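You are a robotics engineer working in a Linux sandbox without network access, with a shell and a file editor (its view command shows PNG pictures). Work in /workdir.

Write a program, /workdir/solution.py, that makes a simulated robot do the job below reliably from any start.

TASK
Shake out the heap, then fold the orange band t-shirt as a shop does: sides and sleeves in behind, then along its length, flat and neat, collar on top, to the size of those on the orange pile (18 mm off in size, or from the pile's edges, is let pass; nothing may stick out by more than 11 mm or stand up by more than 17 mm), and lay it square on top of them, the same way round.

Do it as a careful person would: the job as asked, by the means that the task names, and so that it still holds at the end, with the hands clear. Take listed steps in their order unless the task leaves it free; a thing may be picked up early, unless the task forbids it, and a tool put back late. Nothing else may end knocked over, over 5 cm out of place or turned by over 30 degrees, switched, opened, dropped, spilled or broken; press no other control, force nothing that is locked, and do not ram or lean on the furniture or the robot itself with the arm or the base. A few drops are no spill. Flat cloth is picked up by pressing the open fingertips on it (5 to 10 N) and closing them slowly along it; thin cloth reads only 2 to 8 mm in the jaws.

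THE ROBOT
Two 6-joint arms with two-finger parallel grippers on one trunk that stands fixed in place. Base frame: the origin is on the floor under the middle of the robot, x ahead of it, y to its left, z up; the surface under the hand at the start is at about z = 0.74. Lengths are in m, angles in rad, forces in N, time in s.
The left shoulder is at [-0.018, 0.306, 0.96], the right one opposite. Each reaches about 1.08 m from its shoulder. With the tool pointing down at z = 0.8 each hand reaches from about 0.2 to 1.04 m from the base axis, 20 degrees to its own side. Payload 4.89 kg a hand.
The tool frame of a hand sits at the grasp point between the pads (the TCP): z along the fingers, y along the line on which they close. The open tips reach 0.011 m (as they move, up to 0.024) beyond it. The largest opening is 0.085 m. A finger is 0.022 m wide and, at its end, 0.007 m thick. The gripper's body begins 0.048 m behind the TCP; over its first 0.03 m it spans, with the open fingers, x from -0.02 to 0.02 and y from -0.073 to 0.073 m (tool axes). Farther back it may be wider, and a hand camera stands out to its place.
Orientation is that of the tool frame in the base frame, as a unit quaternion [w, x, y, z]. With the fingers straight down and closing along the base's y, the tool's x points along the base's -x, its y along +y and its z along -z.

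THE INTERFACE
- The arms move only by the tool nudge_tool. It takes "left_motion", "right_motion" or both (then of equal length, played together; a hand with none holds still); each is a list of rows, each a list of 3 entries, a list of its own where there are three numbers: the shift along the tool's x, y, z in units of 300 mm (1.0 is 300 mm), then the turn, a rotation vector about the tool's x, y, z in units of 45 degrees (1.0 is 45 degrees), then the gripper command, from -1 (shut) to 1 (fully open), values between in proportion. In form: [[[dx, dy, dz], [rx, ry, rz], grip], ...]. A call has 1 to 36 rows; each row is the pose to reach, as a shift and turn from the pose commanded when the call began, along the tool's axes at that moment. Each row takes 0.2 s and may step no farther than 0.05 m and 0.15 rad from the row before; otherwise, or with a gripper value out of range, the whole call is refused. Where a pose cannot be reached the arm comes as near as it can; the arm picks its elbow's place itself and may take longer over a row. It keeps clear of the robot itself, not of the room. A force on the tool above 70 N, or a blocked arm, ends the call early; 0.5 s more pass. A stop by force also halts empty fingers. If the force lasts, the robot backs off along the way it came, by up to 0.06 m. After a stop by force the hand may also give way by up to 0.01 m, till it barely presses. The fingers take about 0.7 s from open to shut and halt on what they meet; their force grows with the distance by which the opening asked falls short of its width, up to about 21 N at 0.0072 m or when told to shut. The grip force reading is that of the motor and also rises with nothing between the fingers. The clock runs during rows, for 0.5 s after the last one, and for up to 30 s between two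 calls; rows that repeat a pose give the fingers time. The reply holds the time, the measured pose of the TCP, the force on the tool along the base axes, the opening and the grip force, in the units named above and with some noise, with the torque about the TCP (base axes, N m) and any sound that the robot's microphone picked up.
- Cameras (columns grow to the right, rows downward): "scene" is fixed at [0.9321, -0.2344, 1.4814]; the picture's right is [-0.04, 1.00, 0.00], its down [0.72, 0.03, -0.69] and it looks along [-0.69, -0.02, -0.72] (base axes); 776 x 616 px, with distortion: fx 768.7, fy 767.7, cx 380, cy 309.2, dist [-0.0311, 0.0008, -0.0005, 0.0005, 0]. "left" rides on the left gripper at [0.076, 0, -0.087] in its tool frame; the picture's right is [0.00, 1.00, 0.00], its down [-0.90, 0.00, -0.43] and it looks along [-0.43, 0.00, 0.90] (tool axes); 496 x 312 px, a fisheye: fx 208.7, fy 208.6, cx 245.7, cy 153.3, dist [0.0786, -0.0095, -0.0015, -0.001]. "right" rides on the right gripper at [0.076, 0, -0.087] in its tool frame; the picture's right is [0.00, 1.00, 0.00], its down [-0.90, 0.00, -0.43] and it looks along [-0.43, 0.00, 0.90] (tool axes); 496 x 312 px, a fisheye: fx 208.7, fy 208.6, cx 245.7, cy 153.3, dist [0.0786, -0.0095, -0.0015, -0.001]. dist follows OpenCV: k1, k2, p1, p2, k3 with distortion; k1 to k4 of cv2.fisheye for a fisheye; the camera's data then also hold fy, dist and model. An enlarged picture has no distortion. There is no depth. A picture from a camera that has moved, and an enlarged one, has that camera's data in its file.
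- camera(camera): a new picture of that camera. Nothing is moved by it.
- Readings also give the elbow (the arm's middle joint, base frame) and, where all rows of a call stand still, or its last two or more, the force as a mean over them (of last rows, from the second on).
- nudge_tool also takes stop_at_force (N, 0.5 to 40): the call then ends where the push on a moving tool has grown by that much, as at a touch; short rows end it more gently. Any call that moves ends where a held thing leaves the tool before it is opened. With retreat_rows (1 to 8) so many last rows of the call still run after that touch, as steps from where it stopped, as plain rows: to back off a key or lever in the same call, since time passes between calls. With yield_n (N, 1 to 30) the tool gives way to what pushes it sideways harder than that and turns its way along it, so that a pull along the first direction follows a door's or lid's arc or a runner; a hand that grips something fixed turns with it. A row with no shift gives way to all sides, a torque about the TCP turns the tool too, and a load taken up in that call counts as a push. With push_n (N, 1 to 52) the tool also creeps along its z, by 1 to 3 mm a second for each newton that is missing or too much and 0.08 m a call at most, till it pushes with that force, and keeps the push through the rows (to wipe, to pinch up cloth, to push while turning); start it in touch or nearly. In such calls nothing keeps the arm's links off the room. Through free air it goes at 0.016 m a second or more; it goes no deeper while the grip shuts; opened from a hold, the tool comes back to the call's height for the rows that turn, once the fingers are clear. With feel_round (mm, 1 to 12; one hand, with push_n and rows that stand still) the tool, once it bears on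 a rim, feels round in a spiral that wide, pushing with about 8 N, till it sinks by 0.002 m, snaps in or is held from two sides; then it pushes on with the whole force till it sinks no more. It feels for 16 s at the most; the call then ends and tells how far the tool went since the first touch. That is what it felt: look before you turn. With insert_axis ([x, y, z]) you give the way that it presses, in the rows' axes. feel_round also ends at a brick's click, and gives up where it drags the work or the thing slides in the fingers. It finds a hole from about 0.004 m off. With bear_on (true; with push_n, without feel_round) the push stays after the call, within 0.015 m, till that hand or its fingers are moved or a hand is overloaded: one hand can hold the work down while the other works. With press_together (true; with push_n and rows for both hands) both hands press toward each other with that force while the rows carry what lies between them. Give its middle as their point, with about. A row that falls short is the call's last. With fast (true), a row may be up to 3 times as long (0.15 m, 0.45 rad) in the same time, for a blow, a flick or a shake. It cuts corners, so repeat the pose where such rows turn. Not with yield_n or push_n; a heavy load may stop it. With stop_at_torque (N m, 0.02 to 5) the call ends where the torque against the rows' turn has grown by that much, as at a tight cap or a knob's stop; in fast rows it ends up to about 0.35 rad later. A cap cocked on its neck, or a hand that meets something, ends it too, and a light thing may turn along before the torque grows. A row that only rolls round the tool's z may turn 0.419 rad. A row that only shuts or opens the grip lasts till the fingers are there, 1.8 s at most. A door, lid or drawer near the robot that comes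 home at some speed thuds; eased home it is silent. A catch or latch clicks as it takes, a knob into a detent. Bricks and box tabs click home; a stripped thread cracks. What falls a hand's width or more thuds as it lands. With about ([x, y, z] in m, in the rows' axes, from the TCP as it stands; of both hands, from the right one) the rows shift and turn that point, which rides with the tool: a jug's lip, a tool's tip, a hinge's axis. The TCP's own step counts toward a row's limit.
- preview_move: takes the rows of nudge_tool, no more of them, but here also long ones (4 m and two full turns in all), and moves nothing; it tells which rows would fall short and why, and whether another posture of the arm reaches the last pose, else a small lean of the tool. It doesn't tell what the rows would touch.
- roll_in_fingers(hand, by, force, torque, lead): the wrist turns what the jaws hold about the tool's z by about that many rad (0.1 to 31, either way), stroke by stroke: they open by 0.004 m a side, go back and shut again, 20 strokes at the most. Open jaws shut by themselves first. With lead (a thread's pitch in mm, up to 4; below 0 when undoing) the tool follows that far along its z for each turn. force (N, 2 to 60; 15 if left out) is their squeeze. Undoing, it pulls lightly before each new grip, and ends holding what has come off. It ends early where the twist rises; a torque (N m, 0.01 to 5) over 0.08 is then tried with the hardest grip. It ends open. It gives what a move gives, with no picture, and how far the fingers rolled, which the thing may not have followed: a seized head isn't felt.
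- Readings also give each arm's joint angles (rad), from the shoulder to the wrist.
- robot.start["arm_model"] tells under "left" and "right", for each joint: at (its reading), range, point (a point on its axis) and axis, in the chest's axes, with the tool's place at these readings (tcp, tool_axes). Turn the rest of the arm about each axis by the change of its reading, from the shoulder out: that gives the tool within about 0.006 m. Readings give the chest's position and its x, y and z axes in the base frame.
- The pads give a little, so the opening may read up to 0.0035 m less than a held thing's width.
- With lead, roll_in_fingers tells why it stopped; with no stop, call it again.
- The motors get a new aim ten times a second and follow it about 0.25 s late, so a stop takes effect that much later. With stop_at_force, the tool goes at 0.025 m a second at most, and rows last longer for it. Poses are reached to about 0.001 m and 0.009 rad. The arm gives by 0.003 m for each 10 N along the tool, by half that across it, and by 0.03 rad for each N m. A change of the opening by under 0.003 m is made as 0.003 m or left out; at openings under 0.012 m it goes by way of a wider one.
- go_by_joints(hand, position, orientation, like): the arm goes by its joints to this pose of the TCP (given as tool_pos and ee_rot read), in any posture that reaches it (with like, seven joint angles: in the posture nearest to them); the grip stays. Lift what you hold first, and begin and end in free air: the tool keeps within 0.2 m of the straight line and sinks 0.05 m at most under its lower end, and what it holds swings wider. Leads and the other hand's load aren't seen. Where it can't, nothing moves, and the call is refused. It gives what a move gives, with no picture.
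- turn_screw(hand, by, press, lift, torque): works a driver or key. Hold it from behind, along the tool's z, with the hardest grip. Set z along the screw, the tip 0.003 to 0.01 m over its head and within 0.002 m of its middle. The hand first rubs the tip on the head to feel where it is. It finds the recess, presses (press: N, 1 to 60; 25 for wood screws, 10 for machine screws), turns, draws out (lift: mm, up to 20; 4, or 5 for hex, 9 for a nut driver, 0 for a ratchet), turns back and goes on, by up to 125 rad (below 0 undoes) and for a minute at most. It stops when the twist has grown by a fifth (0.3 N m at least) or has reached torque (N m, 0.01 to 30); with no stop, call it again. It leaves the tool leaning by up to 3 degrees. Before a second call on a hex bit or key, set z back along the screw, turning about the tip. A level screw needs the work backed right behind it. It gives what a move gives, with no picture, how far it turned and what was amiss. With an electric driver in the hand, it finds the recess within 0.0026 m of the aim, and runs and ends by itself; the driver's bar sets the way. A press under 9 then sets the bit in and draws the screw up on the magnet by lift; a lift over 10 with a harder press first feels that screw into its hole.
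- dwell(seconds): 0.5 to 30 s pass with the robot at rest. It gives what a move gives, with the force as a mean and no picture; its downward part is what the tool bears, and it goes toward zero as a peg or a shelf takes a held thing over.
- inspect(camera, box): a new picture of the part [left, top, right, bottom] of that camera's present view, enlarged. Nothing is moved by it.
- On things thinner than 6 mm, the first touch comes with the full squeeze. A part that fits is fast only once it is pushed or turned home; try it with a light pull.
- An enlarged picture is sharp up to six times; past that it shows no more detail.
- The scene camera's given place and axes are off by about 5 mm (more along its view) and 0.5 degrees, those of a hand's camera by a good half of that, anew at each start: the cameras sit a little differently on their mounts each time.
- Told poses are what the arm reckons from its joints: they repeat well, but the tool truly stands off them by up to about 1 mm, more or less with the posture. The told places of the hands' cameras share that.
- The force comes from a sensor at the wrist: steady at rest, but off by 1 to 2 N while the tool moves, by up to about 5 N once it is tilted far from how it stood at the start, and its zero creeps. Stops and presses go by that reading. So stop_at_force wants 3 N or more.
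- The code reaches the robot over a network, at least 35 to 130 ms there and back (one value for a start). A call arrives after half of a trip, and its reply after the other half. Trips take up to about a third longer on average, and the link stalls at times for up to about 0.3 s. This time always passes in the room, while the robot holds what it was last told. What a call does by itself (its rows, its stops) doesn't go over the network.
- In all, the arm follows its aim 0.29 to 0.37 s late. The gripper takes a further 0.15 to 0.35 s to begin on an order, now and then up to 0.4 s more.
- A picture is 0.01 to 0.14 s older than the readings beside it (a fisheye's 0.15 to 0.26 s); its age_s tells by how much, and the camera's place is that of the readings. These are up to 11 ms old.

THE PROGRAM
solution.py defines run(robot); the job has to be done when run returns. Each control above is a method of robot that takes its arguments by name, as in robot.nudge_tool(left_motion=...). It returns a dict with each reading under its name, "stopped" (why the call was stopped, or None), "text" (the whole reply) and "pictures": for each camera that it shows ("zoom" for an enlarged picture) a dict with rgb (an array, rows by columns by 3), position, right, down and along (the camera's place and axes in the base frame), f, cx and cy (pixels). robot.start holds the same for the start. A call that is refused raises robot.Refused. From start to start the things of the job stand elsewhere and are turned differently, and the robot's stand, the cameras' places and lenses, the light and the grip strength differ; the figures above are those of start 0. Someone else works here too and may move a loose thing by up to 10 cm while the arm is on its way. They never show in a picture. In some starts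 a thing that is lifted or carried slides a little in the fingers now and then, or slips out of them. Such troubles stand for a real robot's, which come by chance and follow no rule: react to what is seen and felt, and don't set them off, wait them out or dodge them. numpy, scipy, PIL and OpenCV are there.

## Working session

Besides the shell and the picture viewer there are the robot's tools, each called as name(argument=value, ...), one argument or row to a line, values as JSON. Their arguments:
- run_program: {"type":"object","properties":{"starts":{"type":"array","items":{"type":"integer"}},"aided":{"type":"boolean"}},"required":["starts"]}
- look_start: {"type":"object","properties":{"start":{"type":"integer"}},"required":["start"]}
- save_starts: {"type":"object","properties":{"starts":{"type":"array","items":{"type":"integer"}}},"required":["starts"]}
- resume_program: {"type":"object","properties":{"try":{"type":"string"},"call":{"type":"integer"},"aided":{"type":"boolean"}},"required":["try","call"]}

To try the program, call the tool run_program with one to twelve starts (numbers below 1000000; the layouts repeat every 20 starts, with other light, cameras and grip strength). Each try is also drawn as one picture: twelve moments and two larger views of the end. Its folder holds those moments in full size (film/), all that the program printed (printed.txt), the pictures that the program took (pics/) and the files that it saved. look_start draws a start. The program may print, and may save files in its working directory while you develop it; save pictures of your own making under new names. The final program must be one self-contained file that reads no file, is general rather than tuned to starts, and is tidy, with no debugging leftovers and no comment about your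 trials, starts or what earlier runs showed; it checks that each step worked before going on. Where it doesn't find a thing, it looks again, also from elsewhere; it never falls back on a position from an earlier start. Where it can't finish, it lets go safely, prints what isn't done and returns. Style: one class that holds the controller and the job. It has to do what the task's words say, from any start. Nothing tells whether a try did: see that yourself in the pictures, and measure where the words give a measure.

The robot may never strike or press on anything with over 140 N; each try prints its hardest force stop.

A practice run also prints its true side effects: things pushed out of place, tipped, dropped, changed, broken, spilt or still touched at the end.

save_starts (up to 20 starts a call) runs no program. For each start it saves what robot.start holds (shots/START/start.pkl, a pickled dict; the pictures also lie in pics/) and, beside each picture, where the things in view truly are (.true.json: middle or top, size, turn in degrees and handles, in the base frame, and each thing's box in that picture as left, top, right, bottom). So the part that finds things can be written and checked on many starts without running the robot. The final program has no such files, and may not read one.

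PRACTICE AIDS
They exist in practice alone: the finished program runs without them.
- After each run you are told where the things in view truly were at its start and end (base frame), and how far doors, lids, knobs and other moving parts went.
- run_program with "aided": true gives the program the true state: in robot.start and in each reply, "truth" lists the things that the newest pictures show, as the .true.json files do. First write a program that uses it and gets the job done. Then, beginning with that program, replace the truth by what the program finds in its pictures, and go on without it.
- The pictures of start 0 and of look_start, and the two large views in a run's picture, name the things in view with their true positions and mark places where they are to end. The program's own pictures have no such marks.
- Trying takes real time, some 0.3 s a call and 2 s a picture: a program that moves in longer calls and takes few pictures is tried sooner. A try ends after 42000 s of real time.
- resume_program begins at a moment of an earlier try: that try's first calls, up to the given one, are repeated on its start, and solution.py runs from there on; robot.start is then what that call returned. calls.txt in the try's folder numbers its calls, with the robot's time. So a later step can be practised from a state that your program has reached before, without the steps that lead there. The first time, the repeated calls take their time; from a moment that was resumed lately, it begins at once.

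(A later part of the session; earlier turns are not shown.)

```bash
cd /workdir; sed -n 1,420p dev/main.py
```

```text
"""Shakes out a heaped t-shirt, folds it as a shop does and lays it on the pile of folded ones.

Lengths are in m and angles in degrees. Heights count from the table top. On the shirt, v runs from
the middle of the hem to the collar and u across, to the left of v.
"""
import contextlib
import re
import time
from collections import namedtuple

import cv2
import numpy as np
from scipy.spatial import cKDTree
from scipy.spatial.distance import cdist
from scipy.spatial.transform import Rotation

# The robot
SIGN = {"left": 1, "right": -1}
SHOULDER = {hand: np.array([0.06, 0.42 * sign, 0.96]) for hand, sign in SIGN.items()}
UPPER_ARM, FOREARM = 0.425, 0.392
LEAST_STRETCH, MOST_STRETCH = 0.17, 0.812
LEFT_REACH = 1.078  # over the pile, without meeting the right shoulder
WIDE_OPEN = 0.085
CAMERA_PLACE = np.array([0.076, 0.0, -0.087])
CAMERA_AXES = np.array([[0.0, 1.0, 0.0], [-0.903, 0.0, -0.43], [-0.43, 0.0, 0.903]])
QUICK, BRISK, STEADY, GENTLE = 0.12, 0.09, 0.06, 0.03  # travel in one row
ATTEMPTS = 2
LAST_NEW_START, TIME_ALLOWED = 24000, 35000  # seconds

# An arm counts as a string of balls along its links: their shares in each joint, and their radii
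BALLS = np.vstack([np.linspace(np.eye(9)[link], np.eye(9)[link + 1], count + 1)[1:]
                   for link, count in enumerate((2, 9, 3, 9, 2, 2, 4, 1))])
BALL_RADII = BALLS @ (0.065, 0.097, 0.123, 0.07, 0.05, 0.064, 0.051, 0.04, 0.02)

# The table, and the map that pictures are redrawn to
TABLE = 0.74
PILE_TOP = 0.041
MAP_CORNER = np.array([0.2, -1.0])
MAP_CELL = 0.002
MAP_SIZE = (600, 500)
VIEWPOINTS = ((0.66, -0.26), (0.52, -0.15), (0.8, -0.5), (0.5, -0.5))

# The shirt
HEM_CORNER = np.array([0.172, 0.0])
HALF_SHIRT = np.array([HEM_CORNER, (0.175, 0.278), (0.212, 0.264), (0.269, 0.355),
                       (0.15, 0.436), (0.056, 0.48), (0.03, 0.463)])
SHIRT = np.vstack([HALF_SHIRT, HALF_SHIRT[::-1] * (-1, 1)])
LOWER_BODY = np.array([(0.174, 0.23), HEM_CORNER, HEM_CORNER * (-1, 1), (-0.174, 0.23)])
FLAT_ENOUGH = np.array([0.022, 0.057, 0.025])  # see flaws()
CHEST = np.array([(0.09, -0.108), (0.09, 0.06), (0.055, 0.092)])  # half of the folded shirt's top

# Folding and stacking. A grip on the end of a strip is (skew, inset from the side, depth, lean).
# The side folds taper to keep the hem hidden; the second is made narrower, as it rolls out when hung.
SIDE_FOLDS = {1: np.array([(0.086, 0.0), (0.1035, 0.48)]), -1: np.array([(-0.078, 0.0), (-0.093, 0.48)])}
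HEM_GRIPS = {"left": (90, 0.03, 0.03, 0), "right": (90, 0.03, 0.03, 8)}
FOLD_GRIPS = {"left": (62, 0.034, 0.032, 27), "right": (90, 0.034, 0.032, 8)}
PULL = 0.14         # toward the left hand, before the strip is folded
FOLD_ROLL = 0.021   # the fold rolls this far toward the hem when the shirt is turned over
FOLDED_SIZE = (0.201, 0.254)  # on the table; turned over onto the pile it gets wider and shorter
SAG = 0.4           # the share of a slant that the hanging shirt gives back
ROUNDED_EDGES = (0.004, 0.01)  # the pile looks this much smaller than it is
OFF_PILE, STICKS_OUT, STANDS_UP = 0.018, 0.011, 0.017

Pose = namedtuple("Pose", "place axes gap")
Frame = namedtuple("Frame", "origin heading")
Patch = namedtuple("Patch", "points rim printed")
Tip = namedtuple("Tip", "place outward")
Grab = namedtuple("Grab", "anchor outward yaw lean gap step")


class Setback(Exception):
    """A step went wrong in such a way that the shirt has to be shaken out anew."""


class Missed(Setback):
    """A pinch came up empty; the shirt still lies as it did."""


# ---------------------------------------------------------------- geometry

def length(vector):
    return np.linalg.norm(vector, axis=-1)


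def unit(vector):
    return np.asarray(vector, float) / (length(vector) + 1e-12)


def direction(heading):
    return np.array([np.cos(np.radians(heading)), np.sin(np.radians(heading))])


def heading_of(vector):
    return np.degrees(np.arctan2(vector[1], vector[0]))


def nearest_angle(angle, to, period=360):
    return (angle - to + period / 2) % period - period / 2 + to


def frame_axes(frame):
    return np.array([direction(frame.heading + 90), direction(frame.heading)])


def to_world(frame, points):
    return frame.origin + np.asarray(points) @ frame_axes(frame)


def to_local(frame, points):
    return (points - frame.origin) @ frame_axes(frame).T


def along_line(corners, step=0.008):
    return np.vstack([np.linspace(a, b, max(1, int(length(b - a) / step)), endpoint=False)
                      for a, b in zip(corners, corners[1:])])


def half_width(side, v):
    """Of the shirt with this side folded in; a fold bulges a little."""
    return np.interp(v, SIDE_FOLDS[side][:, 1], side * SIDE_FOLDS[side][:, 0]) + 0.003


def outline(folded=()):
    """Points round the flat shirt, with the given sides folded in."""
    points = along_line(np.vstack([SHIRT, SHIRT[:1]]))
    for side in folded:
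        points[:, 0] = side * np.minimum(side * points[:, 0], half_width(side, points[:, 1]))
    return points


def fit(model, rim, frame, scales=(0.02, 0.012, 0.008, 0.005, 0.005), rounds=4):
    """Slides and turns the model's points onto the rim. Gives their frame and how far each is off."""
    tree = cKDTree(rim)
    for scale in np.repeat(scales, rounds):
        points = to_world(frame, model)
        off, nearest = tree.query(points)
        weights = 1 / (1 + (off / scale) ** 2)
        middle = np.average(points, 0, weights)
        arm, pull = points - middle, rim[nearest] - points
        turn = weights @ (arm[:, 0] * pull[:, 1] - arm[:, 1] * pull[:, 0]) / (weights @ length(arm) ** 2)
        swing = turn * np.array([-1, 1]) * (frame.origin - middle)[::-1]
        frame = Frame(frame.origin + swing + np.average(pull, 0, weights), frame.heading + np.degrees(turn))
    return frame, tree.query(to_world(frame, model))[0]


def fit_box(rim, heading):
    """The frame in the middle of a folded shirt, turned to its straight sides, and its width and length."""
    frame = Frame(rim.mean(0), heading)
    for _ in range(4):
        local = to_local(frame, rim)
        low, high = np.percentile(local, (4, 96), axis=0)
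        local -= (low + high) / 2
        sides = local[np.abs(local[:, 1]) < 0.36 * (high - low)[1]]
        slope = np.mean([np.polyfit(*sides[sides[:, 0] * side > 0].T[::-1], 1)[0] for side in (1, -1)])
        frame = Frame(to_world(frame, (low + high) / 2), frame.heading + np.degrees(np.arctan(slope)))
    return frame, high - low


# ---------------------------------------------------------------- hand poses

def swing_to(hand, place):
    """The heading of the arm's plane with its wrist over this place."""
    way = np.subtract(place[:2], SHOULDER[hand][:2])
    return heading_of(way) + SIGN[hand] * np.degrees(np.arcsin(min(1, 0.134 / length(way))))


def arm_joints(hand, pose):
    """The bends of the arm from the shoulder to the wrist, then the gripper's body and its camera."""
    shoulder, fingers = SHOULDER[hand], pose.axes[:, 2]
    wrist = pose.place - 0.242 * fingers
    ahead = np.append(direction(swing_to(hand, wrist)), 0)
    aside = np.array([-ahead[1], ahead[0], 0])
    knuckle = wrist - 0.1 * unit(np.cross(fingers, aside))
    end = knuckle - aside * ((knuckle - shoulder) @ aside)
    span = np.clip(length(end - shoulder), 0.05, MOST_STRETCH)
    rise = (np.arctan2(end[2] - shoulder[2], (end - shoulder) @ ahead)
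            + np.arccos((span ** 2 + UPPER_ARM ** 2 - FOREARM ** 2) / (2 * UPPER_ARM * span)))
    elbow = shoulder + UPPER_ARM * (np.cos(rise) * ahead + (0, 0, np.sin(rise)))
    inward = -0.138 * SIGN[hand] * aside
    return np.array([shoulder, shoulder + inward, elbow + inward, elbow, end, knuckle, wrist,
                     pose.place - 0.07 * fingers, pose.place + pose.axes @ CAMERA_PLACE])


def stretch(hand, pose):
    joints = arm_joints(hand, pose)
    return length(joints[4] - joints[0])


def clearance(poses):
    left, right = (BALLS @ arm_joints(hand, poses[hand]) for hand in SIGN)
    return np.min(cdist(left, right) - BALL_RADII - BALL_RADII[:, None])


def tip_offset(axes, gap):
    """From the TCP to the point between the fingertips, taken at the level of their lowest corner."""
    beyond = 0.024 - 0.057 + np.sqrt(0.057 ** 2 - (gap / 2 - 0.005) ** 2)
    return beyond * axes[:, 2] - (0, 0, (gap / 2 + 0.007) * abs(axes[2, 1]) + 0.011 * abs(axes[2, 0]))


def fingertips(pose):
    """Spot and height of the fingertips."""
    tip = pose.place + tip_offset(pose.axes, pose.gap)
    return tip[:2], tip[2] - TABLE


def leaned(lean):
    return cv2.Rodrigues(np.radians((lean[1], -lean[0], 0.0)))[0]


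def yawed(yaw):
    return Rotation.from_euler("z", yaw, degrees=True).as_matrix()


def pose_at(hand, spot, height, axes, gap):
    """Fingertips over the spot, the tool swung outward from these axes as far as reach needs."""
    farthest = unit((*unit(np.subtract(spot, SHOULDER[hand][:2])), -0.37))
    pivot, tried = unit(np.cross(axes[:, 2], farthest)), []
    for more in np.arange(0, np.arccos(min(1, axes[:, 2] @ farthest)) + 0.01, 0.035):
        turned = cv2.Rodrigues(more * pivot)[0] @ axes
        pose = Pose(np.array([*spot, TABLE + height]) - tip_offset(turned, gap), turned, gap)
        tried.append((stretch(hand, pose), more, pose))
        if tried[-1][0] < MOST_STRETCH:
            break
    return min(tried)[2]


def kept_apart(poses):
    """The poses of both hands, one of them swung about its fingertips to let the other arm pass.

    Where the arms cross, the nearer hand lies down; side by side, the left one turns its wrist forward.
    """
    beyond = fingertips(poses["left"])[0][0] - fingertips(poses["right"])[0][0]
    hand = "right" if beyond > 0.1 else "left"
    (spot, height), (_, axes, gap) = fingertips(poses[hand]), poses[hand]
    flattest = min(np.cos(np.radians(np.interp(height, (0.01, 0.08, 0.2), (40, 60, 78)))), -axes[2, 2] - 0.001)
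    options = [(clearance(poses), 0, poses)]
    for more in range(3, 80, 3):
        turned = (leaned((0, -SIGN[hand] * more)) if abs(beyond) > 0.1 else yawed(-more)) @ axes
        if options[-1][0] > 0 or -turned[2, 2] < flattest:
            break
        option = {**poses, hand: pose_at(hand, spot, height, turned, gap)}
        if stretch(hand, option[hand]) > MOST_STRETCH:
            break
        options.append((clearance(option), more, option))
    return max(options)[2]


def hand_pose(hand, spot, height, yaw, lean=(0, 0), gap=0.0):
    """Fingers down but for `lean`, the level direction and angle that they point aside by."""
    return pose_at(hand, spot, height, leaned(lean) @ yawed(yaw) * (-1, 1, -1), gap)


def turn_between(start, end):
    return Rotation.from_matrix(start.axes.T @ end.axes).as_rotvec()


def blend(start, end, part):
    turn = Rotation.from_rotvec(part * turn_between(start, end)).as_matrix()
    return Pose(start.place + part * (end.place - start.place), start.axes @ turn,
                start.gap + part * (end.gap - start.gap))


def steps_between(start, end, pace):
    """Evenly spaced poses of both hands, up to and with the last."""
    count = int(np.ceil(max(max(length(end[hand].place - start[hand].place) / pace,
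                                length(turn_between(start[hand], end[hand])) / min(0.38, 0.08 + 4 * pace), 1)
                            for hand in SIGN)))
    return [{hand: blend(start[hand], end[hand], (i + 1) / count) for hand in SIGN} for i in range(count)]


def row(start, pose):
    return [((pose.place - start.place) @ start.axes / 0.3).tolist(),
            (turn_between(start, pose) / (np.pi / 4)).tolist(),
            float(np.clip(2 * pose.gap / WIDE_OPEN - 1, -1, 1))]


def grab_at(hand, edge, outward, bite, lean=(0, 0), step=0.0, turn=0):
    """A pinch of so much of this edge. The hand's yaw leaves room for the turn that is to follow.

    One finger presses on the cloth at the anchor, `step` higher than the other on a thick fold.
    """
    yaw = nearest_angle(heading_of(outward) - 90, swing_to(hand, edge) - np.clip(turn / 2, -78, 78), 180)
    return Grab(edge - bite * outward, outward, yaw, np.array(lean, float), bite + 0.016, step)


def pinch_pose(hand, grab, height, shut=0.0):
    gap = grab.gap * (1 - shut)
    inward = max(5, np.degrees(np.arctan(grab.step / (gap + 0.014))))
    spot = grab.anchor + (gap / 2 + 0.004 * shut) * grab.outward
    return hand_pose(hand, spot, height, grab.yaw, grab.lean - inward * grab.outward, gap)


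def held_pose(hand, grab, spot, height, turn, lean):
    """The hand with the cloth of this grab turned by the matrix `turn` from how it lay.

    The fingers point in from the edge as nearly in the cloth's plane as this much lean allows.
    """
    axes = turn @ leaned(-90 * grab.outward) @ yawed(grab.yaw) * (-1, 1, -1)
    excess = max(0, np.degrees(np.arccos(np.clip(-axes[2, 2], -1, 1))) - lean)
    raised = leaned(-excess * unit(axes[:2, 2])) @ turn @ leaned(-90 * grab.outward)
    return pose_at(hand, spot, height, raised @ leaned(grab.lean) @ yawed(grab.yaw) * (-1, 1, -1), 0.0)


def page_turn(grabs, held, line, outward, heights, leans, parts, allowance):
    """Stages that carry the held places in an arc back over the fold line; the parts run from 0 to 1."""
    for part in parts:
        turn = leaned(np.interp(part, (0, 0.3, 0.6, 1), (0, 75, 105, 180)) * outward)
        poses = {}
        for hand, grab in grabs.items():
            start = (held[hand] - line) @ outward
            radius = start - allowance * part
            spot = held[hand] + (radius * np.cos(np.pi * part) - start) * outward
            height = max(0.015 * (part == 0), 0.004 + (heights[hand] - 0.004) * part + 0.8 * radius * np.sin(np.pi * part))
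            poses[hand] = held_pose(hand, grab, spot, height, turn, np.interp(part, (0, 0.5, 1), leans[hand]))
        yield STEADY if part else GENTLE, poses


def in_the_way(clutter, grab):
    """Whether the fingers would sweep over any of these places."""
    u, v = to_local(Frame(grab.anchor, heading_of(grab.outward)), clutter).T
    return np.sum((np.abs(u) < 0.017) & (v > -0.012) & (v < grab.gap + 0.013)) > 2


def plan_grabs(tips, clutter, turn=0, way=None):
    """Pinches of these tips, closing along `way` or as nearly so as there is room for; or None."""
    options = sorted(((swivel, slant) for swivel in range(-90, 91, 15) for slant in range(-32, 33, 8)),
                     key=lambda option: abs(option[0]) + 2 * abs(option[1]))
    grabs, poses = {}, {}
    for hand in sorted(tips, key=lambda hand: -tips[hand].place[0]):
        place, outward = tips[hand]
        for swivel, slant in options:
            heading = heading_of(outward if way is None else way) + swivel
            closing = direction(heading)
            if closing @ outward < -0.01:
                continue
            grabs[hand] = grab_at(hand, place - 0.022 * outward + 0.02 * closing, closing, 0.028,
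                                  slant * direction(heading + 90), turn=turn)
            pose = poses[hand] = pinch_pose(hand, grabs[hand], 0.0)
            if (0.03 < -pose.axes[:2, 2] @ closing < 0.16 and pose.axes[2, 2] < -0.82
                    and LEAST_STRETCH < stretch(hand, pose) and not in_the_way(clutter, grabs[hand])
                    and (len(poses) < 2 or clearance(poses) > 0)):
                break
        else:
            return None
    return grabs


# ---------------------------------------------------------------- pictures

def top_view(picture, height):
    """The picture redrawn as a map of the level plane at this height."""
    lens = np.array([[picture["f"], 0, picture["cx"]], [0, picture["f"], picture["cy"]], [0, 0, 1]])
    axes = np.array([picture["right"], picture["down"], picture["along"]])
    corner = np.array([*MAP_CORNER, TABLE + height]) - picture["position"]
    plane = np.column_stack([(0, MAP_CELL, 0), (MAP_CELL, 0, 0), corner])
    return cv2.warpPerspective(picture["rgb"], lens @ axes @ plane, MAP_SIZE,
                               flags=cv2.INTER_LINEAR | cv2.WARP_INVERSE_MAP)


def disk(radius):
    return cv2.getStructuringElement(cv2.MORPH_ELLIPSE, (2 * round(radius / MAP_CELL) + 1,) * 2)


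def filled(points):
    """Map mask of the convex hull of these places."""
    cells = np.round((points - MAP_CORNER) / MAP_CELL).astype(np.int32)[:, ::-1].copy()
    return cv2.fillConvexPoly(np.zeros(MAP_SIZE[::-1], np.uint8), cv2.convexHull(cells), 1)


def places(mask):
    return MAP_CORNER + MAP_CELL * np.argwhere(mask)


def area(patch):
    return len(patch.points) * MAP_CELL ** 2


def enclosing(patch):
    """Middle and radius of the smallest circle round a patch."""
    return cv2.minEnclosingCircle(patch.rim.astype(np.float32))


def colours(image):
    """Brightness, greenness and blueness of a map as against the wood's, and the mask of the table."""
    red, green, blue = cv2.split(cv2.GaussianBlur(image.astype(np.float32), (0, 0), 0.7) + 1)
    green, blue = np.log(green / red), np.log(blue / red)
    wood = (red > 70) & (green > -0.48) & (green < -0.1) & (blue < -0.25)
    if wood.sum() < 500:
        return red, green, blue, np.zeros_like(wood)
    light, green, blue = red / np.median(red[wood]), green - np.median(green[wood]), blue - np.median(blue[wood])
    wood = (light > 0.3) & (np.abs(green) < 0.12) & (np.abs(blue) < 0.25)
    bright = wood | (is_orange(green, blue) & (light > 0.4))
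    _, labels, stats, _ = cv2.connectedComponentsWithStats(
        cv2.morphologyEx(bright.astype(np.uint8), cv2.MORPH_OPEN, disk(0.006)))
    if len(stats) > 1:
        wood &= labels == 1 + np.argmax(stats[1:, cv2.CC_STAT_AREA])
    return light, green, blue, filled(places(wood)) > 0 if wood.any() else wood


def is_orange(green, blue):
    return (green < -0.21) & (green > -0.8) & (blue < -0.12)


def cloth_patches(image, hidden=0):
    """The orange patches on the table, with their print filled in; the largest first."""
    light, green, blue, table = colours(image)
    orange = is_orange(green, blue) & (light > 0.12) & table & (hidden == 0)
    pale = (blue > 0.05) & (green > -0.1)
    inked = (green < -0.1) | (pale & (blue > 0.15) & (light > 0.92))
    near = cv2.dilate(cv2.morphologyEx(orange.astype(np.uint8), cv2.MORPH_OPEN, disk(0.008)), disk(0.024))
    mask = cv2.morphologyEx(orange * near, cv2.MORPH_CLOSE, disk(0.008))
    mask |= inked * cv2.morphologyEx(mask, cv2.MORPH_CLOSE, disk(0.03))
    mask = cv2.morphologyEx(cv2.morphologyEx(mask, cv2.MORPH_CLOSE, disk(0.008)), cv2.MORPH_OPEN, disk(0.004))
    patches = []
    for contour in cv2.findContours(mask, cv2.RETR_EXTERNAL, cv2.CHAIN_APPROX_NONE)[0]:
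        if cv2.contourArea(contour) * MAP_CELL ** 2 > 0.01:
            inside = cv2.drawContours(np.zeros_like(mask), [contour], 0, 1, cv2.FILLED) > 0
            patches.append(Patch(places(inside), MAP_CORNER + MAP_CELL * contour[:, 0, ::-1], places(inside & pale)))
    return sorted(patches, key=area, reverse=True)
```

```bash
cd /workdir; sed -n 420,820p dev/main.py
```

```text
def other_things(image, shirt, known):
    """Map mask of what else lies on the table. What the picture doesn't show stays as known."""
    _, green, blue, table = colours(image)
    shown = cv2.erode(table.astype(np.uint8), disk(0.008)) > cv2.dilate(filled(shirt.rim), disk(0.03))
    return np.where(shown, (np.abs(green) > 0.17) | (np.abs(blue) > 0.35), known)


def grain(picture):
    grey = np.log(picture["rgb"].sum(2, dtype=np.float32) + 30)
    fine = cv2.GaussianBlur(grey, (0, 0), 1.3) - cv2.GaussianBlur(grey, (0, 0), 5)
    return {**picture, "rgb": fine / np.sqrt(cv2.GaussianBlur(fine ** 2, (0, 0), 5) + 1e-5)}


def relief(pictures, inside):
    """The middle height of the places in this mask on the pile, and how far each stands above it.

    A place has the height at which the cloth's grain in the two pictures matches best.
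    """
    first, second = map(grain, pictures)
    heights = PILE_TOP + np.arange(-0.004, 0.07, 0.0015)
    match = np.array([cv2.GaussianBlur(top_view(first, height) * top_view(second, height), (0, 0), 3)[inside]
                      for height in heights])
    found, rise = heights[match.argmax(0)], np.zeros(inside.shape, np.float32)
    rise[inside] = np.where(match.max(0) > 0.3, found - np.median(found), 0)
    return np.median(found), cv2.morphologyEx(rise, cv2.MORPH_OPEN, disk(0.006))[inside]


def corners_of(patch, radius=0.04):
    """The tips of a patch, the sharpest first."""
    hull = cv2.convexHull(patch.rim.astype(np.float32))
    rim = np.array([place for place in patch.rim if cv2.pointPolygonTest(hull, tuple(place), True) < 0.004])
    tree = cKDTree(patch.points[::3])
    around = tree.query_ball_point(rim, radius)
    share = np.array([len(near) for near in around]) * 3 * MAP_CELL ** 2 / (np.pi * radius ** 2)
    tips = []
    for i in np.argsort(share):
        if (share[i] < 0.4 or not tips) and all(length(rim[i] - place) > 0.05 for place, _ in tips):
            tips.append(Tip(rim[i], unit(rim[i] - tree.data[around[i]].mean(0))))
    return tips


def loose_end(patch):
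    """The tab that pokes out most clearly between two notches of the rim; likely a cuff or a corner."""
    before, after = patch.rim - np.roll(patch.rim, 7, 0), np.roll(patch.rim, -7, 0) - patch.rim
    bend = np.arctan2(before[:, 0] * after[:, 1] - before[:, 1] * after[:, 0], np.sum(before * after, 1))
    bend *= np.sign(bend.sum())
    notches = [np.max([-np.roll(bend, side * cells) for cells in range(20)], 0) for side in (1, -1)]
    place = patch.rim[np.argmax(np.minimum(bend, 2 * np.minimum(*notches)))]
    return Tip(place, unit(place - patch.points[length(patch.points - place) < 0.04].mean(0)))


def nearest_tips(tips, marks, within):
    """The tips at these two places, or None."""
    found = [min(tips, key=lambda tip: length(tip.place - mark)) for mark in marks]
    return found if all(length(tip.place - mark) < within for tip, mark in zip(found, marks)) else None


def draped_shirt(patch, held):
    """A shirt laid down from two hands lies folded along the line between them.

    Finds the line on the shirt that gives this patch, and so where the points of SHIRT lie; or None.
    """
    middle = np.mean(held, 0)
    frame = Frame(middle, nearest_angle(heading_of(held[0] - held[1]) + 90,
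                                        heading_of(patch.points.mean(0) - middle), 180))
    u, v = to_local(frame, patch.rim).T
    low, high = u[v < 0.05].min(initial=0), u[v < 0.05].max(initial=0)
    frame = frame._replace(origin=to_world(frame, ((low + high) / 2, 0)))

    def drawn(*shapes):
        mask = np.zeros((100, 140), np.uint8)
        for shape in shapes:
            cv2.fillPoly(mask, [np.round((shape + (0.35, 0)) / 0.005).astype(np.int32)], 1)
        return mask

    seen, best, found = drawn(to_local(frame, patch.rim)), 0.84, None
    ring = along_line(np.vstack([SHIRT, SHIRT[:1]]), 0.02)
    for a in ring[ring[:, 0] >= 0]:
        for b in ring[np.abs(length(ring - a) - max(0.2, high - low - 0.025)) < 0.05]:
            shape = to_local(Frame((a + b) / 2, heading_of(a - b) - 90), SHIRT) * ((high - low) / length(a - b), 0.92)
            mask = drawn(shape, shape * (1, -1))
            overlap = np.sum(mask & seen) / np.sum(mask | seen)
            if overlap > best:
                best, found = overlap, to_world(frame, np.column_stack([shape[:, 0], np.abs(shape[:, 1])]))
    return found


def find_hem(patch):
    """The shirt's frame if its hem and lower sides lie open, else None. Wrinkles may narrow it a little."""
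    best, frame = 0.68, None
    for heading in range(0, 360, 15):
        axes = frame_axes(Frame(0, heading))
        u, v = axes @ patch.points[::10].T
        hem = np.percentile(v, 1)
        start = Frame((np.median(u[v < hem + 0.2]), hem) @ axes, heading)
        for narrowed in (1, 0.93):
            model = along_line(LOWER_BODY * (narrowed, 1), 0.012)
            found, off = fit(model, patch.rim, start, rounds=2)
            sides = [np.mean(off[(model[:, 0] * side > 0) & (model[:, 1] > 0)] < 0.01) for side in (1, -1)]
            share = np.mean(off < 0.01) * narrowed
            u, v = to_local(found, patch.rim).T
            if share > best and min(sides) > 0.35 and v.min() > -0.025 and np.abs(u[v < 0.1]).max(initial=0) < 0.205:
                best, frame = share, fit(model, patch.rim, found)[0]
    return frame


def extent(patch, frame, outward, across):
    """How far the patch goes toward `outward` ((u, v), along an axis) at this place on the other axis."""
    local = to_local(frame, patch.rim)
    off = np.abs(local @ np.abs(outward[::-1]) - across)
    return np.max(local[off < off.min() + 0.008] @ outward)


def sleeve_tip(patch, frame, side):
    local = to_local(frame, patch.rim) * (side, 1)
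    reach = np.where(local[:, 1] > 0.22, local[:, 0] + 0.2 * local[:, 1], -1)
    return patch.rim[reach > reach.max() - 0.002].mean(0)


def sleeve_sag(patch, frame, side):
    """The move of its tip that draws a sleeve out flat where it has swung toward the hem."""
    neck = np.array([0.056, extent(patch, frame, (0, 1), 0) + 0.01])
    rim, tip = (to_local(frame, points) * (side, 1) - neck for points in (patch.rim, sleeve_tip(patch, frame, side)))
    shoulder = max(heading_of(point) for point in rim[(np.abs(length(rim) - 0.16) < 0.004) & (rim[:, 0] > 0)])
    swing = np.clip(min(-30 - heading_of(tip), 2 * (-29 - shoulder)), 0, 15)
    return (length(tip) * direction(heading_of(tip) + swing) - tip) * (side, 1) @ frame_axes(frame)


def overhang(patch, frame, size):
    """How far the patch passes this box: to the left, to the right, at the collar and at the fold."""
    local = to_local(frame, patch.rim)
    return np.column_stack([local.max(0), -local.min(0)]).ravel() - np.repeat(size, 2) / 2


def flaws(patch, frame):
    """How far the patch is from the flat shirt: at the body and neck, at the sleeves, and sticking out."""
    model, local = outline(), to_local(frame, patch.rim)
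    off = cKDTree(local).query(model)[0]
    body = (model[:, 1] < 0.2) | (np.abs(model[:, 0]) < 0.11)
    beyond = max(-cv2.pointPolygonTest(SHIRT.astype(np.float32), (u, v), True) for u, v in local[::3] if v > 0.33 or v < 0.15) \
        if local[:, 1].max() > 0.35 else 1.0
    return np.array([off[body].max(), off[~body].max(), beyond])


def face_up(patch, frame):
    u, v = to_local(frame, patch.printed).T
    return np.sum((np.abs(u) < 0.1) & (v > 0.2) & (v < 0.29)) * MAP_CELL ** 2 > 0.0002


class ShirtFolder:
    """Drives the two arms and does the job."""

    def __init__(self, robot):
        self.robot = robot
        self.troubles = Setback, robot.Refused
        self.reading = robot.start
        self.aim = {hand: self.measured(hand, WIDE_OPEN) for hand in SIGN}
        self.began = time.time()
        self.camera_shift = np.zeros(3)
        self.twist = {}           # each hand's yaw, counted from the line between the two
        self.last_held = []       # where the hands last let go
        self.pile = self.pile_rim = self.pile_size = None
        self.shirt = self.frame = None
        self.clutter = np.zeros(MAP_SIZE[::-1], bool)
        self.carried = False      # whether the shirt has been over the pile

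    # ------------------------------------------------------------ moving

    def measured(self, hand, gap):
        w, x, y, z = self.reading[hand + "_ee_rot"]
        return Pose(np.array(self.reading[hand + "_tool_pos"], float),
                    Rotation.from_quat([x, y, z, w]).as_matrix(), gap)

    def tip(self, hand):
        return fingertips(self.aim[hand])

    def holds(self, hand):
        return self.aim[hand].gap < 0.01 and self.reading[hand + "_grip_width"] > 0.0006

    def path(self, stages):
        """The rows for stages of (pace, {hand: pose}); a hand that a stage leaves out stays."""
        rows = [dict(self.aim)]
        for pace, poses in stages:
            for step in steps_between(rows[-1], kept_apart({**rows[-1], **poses}), pace):
                rows += steps_between(rows[-1], kept_apart(step), min(0.145, 2 * pace))
        return rows[1:]

    def motions(self, rows):
        return {hand + "_motion": [row(self.aim[hand], poses[hand]) for poses in rows] for hand in SIGN}

    def move(self, *stages, stop_at_force=None):
        """Goes through the stages. A stop that wasn't asked for is a setback."""
        rows = self.path(stages)
        options = {"stop_at_force": stop_at_force} if stop_at_force else {"fast": True}
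        while rows:
            part = rows[:36]
            self.reading = self.robot.nudge_tool(**self.motions(part), **options)
            arrived = [self.note_arrival(hand, pose) for hand, pose in part[-1].items()]
            eased = re.search(r"row (\d+).*left the tool", self.reading["stopped"] or "")
            if all(arrived):
                rows = rows[36:]
            elif stop_at_force:
                return
            else:
                # Cloth that only settles in the fingers also stops a call.
                done = min(int(eased[1]), len(part)) if eased else 0
                if not done or not all(self.holds(hand) for hand, pose in part[done - 1].items() if pose.gap == 0):
                    raise Setback(self.reading["stopped"] or "a hand could not go all the way")
                rows = self.path([(STEADY, part[done - 1])]) + rows[done:]

    def note_arrival(self, hand, goal):
        """Keeps track of the pose that the robot was last told; tells whether the hand got to its goal."""
        actual = self.measured(hand, goal.gap)
        loaded = length(self.reading[hand + "_wrist_force"]) > 3
        if (self.reading["stopped"] or length(actual.place - goal.place) > 0.015
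                or length(turn_between(goal, actual)) > 0.1):
            width = self.reading[hand + "_grip_width"]
            self.aim[hand] = actual._replace(gap=width if width > 0.018 else 0.0)
            return False
        self.aim[hand] = goal if loaded else blend(goal, actual, 0.4)
        return True

    def pair(self, middle, height, heading, span, inward=(0, 0), ahead=(0, 0)):
        """Both hands, shut, on a level line that runs from the right one to the left one.

        Their fingers lean toward each other by `inward` and square to the line by `ahead`, each (left, right).
        """
        line, poses = direction(heading), {}
        for (hand, sign), toward, square in zip(SIGN.items(), inward, ahead):
            spot = middle + sign * span / 2 * line
            swing, roll = swing_to(hand, spot), 162 - 45 * height
            yaw = np.clip(heading + self.twist[hand], swing - roll, swing + roll)
            poses[hand] = hand_pose(hand, spot, height, yaw, square * direction(heading - 90) - sign * toward * line)
        return poses

    def approach(self, grabs, floor=0.0):
        return [(pace, {hand: pinch_pose(hand, grab, floor + height) for hand, grab in grabs.items()})
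                for pace, height in ((QUICK, 0.08), (STEADY, 0.02), (0.02, 0.001))]

    def can_pinch(self, grabs):
        return bool(grabs) and "would fall short" not in self.robot.preview_move(
            **self.motions(self.path(self.approach(grabs))[:36]))["text"]

    def pinch(self, grabs, floor=0.0, least=0.0):
        """One finger presses on the cloth, the other sweeps its edge up against it. Gives the places held."""
        try:
            self.move(*self.approach(grabs, floor))
            level = {}
            for hand in grabs:
                force = self.reading[hand + "_wrist_force"][2]
                level[hand] = floor + 0.001 + np.clip((force - 7) / 3300, -0.003, 0.01) - 0.001 * (force < 2)
            # The jaws answer later than the arm, so their order runs one row ahead.
            self.move(*[(STEADY, {hand: pinch_pose(hand, grab, level[hand] + 0.00022 * i, min(i / 4, 1))._replace(
                gap=max(0, grab.gap * (3 - i) / 4)) for hand, grab in grabs.items()}) for i in range(7)])
        except Setback as setback:
            raise Missed(str(setback)) from setback
        if not all(self.holds(hand) and self.reading[hand + "_grip_width"] > least for hand in grabs):
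            raise Missed("a pinch did not take the cloth")
        return {hand: self.tip(hand)[0] for hand in grabs}

    def pinch_pair(self, grabs):
        """Pinches with both hands. Gives the middle, heading and length of the line between them."""
        held = self.pinch(grabs)
        line = held["left"] - held["right"]
        heading = nearest_angle(heading_of(line), 90)
        self.twist = {hand: grab.yaw - heading for hand, grab in grabs.items()}
        return (held["left"] + held["right"]) / 2, heading, length(line)

    def let_go(self, onward=None, sweep=0.0, gap=0.045):
        """Opens the shut hands toward the cloth's free edge, strokes that edge down and rises."""
        hands = [hand for hand in SIGN if self.aim[hand].gap < 0.01]
        self.last_held = [self.tip(hand)[0] for hand in hands]

        def poses(shift, rise, opened):
            result = {}
            for hand in hands:
                (spot, height), axes = self.tip(hand), self.aim[hand].axes
                spot = spot + shift * (onward[hand] if onward else 0)
                result[hand] = pose_at(hand, spot, height + rise, axes, opened * gap)._replace(gap=gap)
            return result

        if hands:
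            stages = [(STEADY, poses(part * gap / 2, 0.0005 * (i + 1), part)) for i, part in enumerate((0, 0.3, 0.7, 1))]
            self.move(*stages, (0.015, poses(gap / 2 + sweep, 0.003, 1)), (GENTLE, poses(gap / 2 + sweep, 0.03, 1)))

    def hover(self, spot, height=0.53, yaw=0):
        """Brings the right hand's camera over the table and the left hand out of its view."""
        goal = {"left": hand_pose("left", (0.5, 0.2), 0.26, -40, gap=WIDE_OPEN),
                "right": hand_pose("right", spot, height, yaw, gap=WIDE_OPEN)}
        rise = {}
        for hand, pose in self.aim.items():
            here, level = self.tip(hand)
            if level < 0.12:
                rise[hand] = pose_at(hand, here + 0.04 * unit(goal[hand].place[:2] - here), level + 0.07, pose.axes, pose.gap)
        self.move(*[(QUICK, poses) for poses in (rise, goal) if poses])

    # ------------------------------------------------------------ looking

    def picture(self, middle, radius, height):
        """An enlarged picture round this spot."""
        pose = self.measured("right", 0)
        sight = np.array([*middle, TABLE + height]) - pose.place - pose.axes @ CAMERA_PLACE
        x, y, z = CAMERA_AXES @ (sight @ pose.axes)
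        column, line = (246, 154) + 215 * np.arctan2(np.hypot(x, y), z) * unit((x, y))
        half = np.clip(215 * np.arctan(radius / length(sight)), 40, 190)
        column, line = np.clip(column, half, 495 - half), np.clip(line, 12, 299)
        tall = min(half, line, 311 - line)
        box = [int(value) for value in (column - half, line - tall, column + half, line + tall)]
        picture = self.robot.inspect(camera="right", box=box)["pictures"]["zoom"]
        return {**picture, "position": picture["position"] + pose.axes @ self.camera_shift}

    def map_of(self, middle, radius, height):
        return top_view(self.picture(middle, radius, height), height)

    def look_down(self, spot, height, yaw=0, hidden=0):
        """The cloth right under the camera, seen without slant."""
        self.hover(spot + CAMERA_PLACE[0] * direction(yaw), 0.45, yaw)
        patches = cloth_patches(self.map_of(spot, 0.24, height), hidden)
        return min(patches, key=lambda patch: length(patch.points.mean(0) - spot), default=None)

    def take_as_pile(self, patch):
        """Notes the pile's place if this patch is a printed rectangle; the print lies at the folded end."""
        if patch is None or len(patch.printed) < 200:
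            return False
        _, sides, angle = cv2.minAreaRect(patch.rim.astype(np.float32))
        if area(patch) < 0.86 * sides[0] * sides[1] or not 0.185 < min(sides) <= max(sides) < 0.29:
            return False
        to_collar = heading_of(patch.points.mean(0) - patch.printed.mean(0))
        self.pile, self.pile_size = fit_box(patch.rim, nearest_angle(angle, to_collar, 90))
        self.pile_rim = patch.rim
        return True

    def find_pile(self):
        """Measures the pile from straight above, searching the table if it isn't where it was."""
        hidden = cv2.dilate(filled(self.shirt.rim), disk(0.012)) if self.shirt else 0
        if self.pile and self.take_as_pile(self.look_down(self.pile.origin, 0.03, hidden=hidden)):
            return
        for spot in ((0.52, -0.55),) + VIEWPOINTS:
            self.hover(spot)
            if any(self.take_as_pile(patch) for patch in cloth_patches(self.map_of(spot, 0.42, 0.03), hidden)):
                self.take_as_pile(self.look_down(self.pile.origin, 0.03, hidden=hidden))
                return
        raise Setback("the pile was not found")

    def align_camera(self):
        """Seen with the hand turned half round, the pile is off by twice the camera's error."""
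        before = self.pile, self.pile_size, self.pile_rim
        self.hover(self.pile.origin, 0.45, -90)
        if self.take_as_pile(self.look_down(self.pile.origin, 0.03, -180)):
            error = (self.pile.origin - before[0].origin) / 2
            if length(error) < 0.015:
                self.camera_shift += (-error[0], error[1], 0)
                before = Frame(before[0].origin + error, before[0].heading), before[1], before[2] + error
        self.pile, self.pile_size, self.pile_rim = before
        self.hover(self.pile.origin, 0.5, -90)

    def look_for_shirt(self, height):
        """The shirt as it lies beside the pile, or None."""
        for spot in VIEWPOINTS:
            self.hover(spot)
            behind = self.pile_rim + 0.13 * (self.pile_rim - spot + CAMERA_PLACE[:2])
            hidden = cv2.dilate(filled(np.vstack([self.pile_rim, behind])), disk(0.018))
            image = self.map_of(np.subtract(spot, (0.04, 0)), 0.44, height)
            patches = cloth_patches(image, hidden)
            if patches:
                middle, radius = enclosing(patches[0])
                closer = cloth_patches(self.map_of(middle, radius + 0.07, height), hidden)
                shirt = closer[0] if closer and area(closer[0]) > 0.9 * area(patches[0]) else patches[0]
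                self.clutter = other_things(image, shirt, self.clutter)
                return shirt
        return None

    def survey(self, height=0.004):
        """Finds the shirt on the table, and brings it back there if it lies on the pile."""
        self.require(self.elapsed() < TIME_ALLOWED, "the time is up")
        self.shirt = self.look_for_shirt(height)
        if self.shirt is None and self.carried:
            self.take_off_pile()
            self.shirt = self.look_for_shirt(height)
        self.require(self.shirt, "the shirt was not found")

    def elapsed(self):
        return time.time() - self.began

    def require(self, condition, complaint):
        if not condition:
            raise Setback(complaint)

    def still_holding(self, hands):
        self.require(all(self.holds(hand) for hand in hands), "the shirt slipped from the fingers")

    # ------------------------------------------------------------ shaking out

    def shake_by_tip(self):
        """Lifts the shirt by one tip, shakes it and draws it out in a line, its lowest tip last."""
        tips = corners_of(self.shirt)
        if self.last_held:
            tips.sort(key=lambda tip: -length(tip.place - self.last_held).min())
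        else:
```

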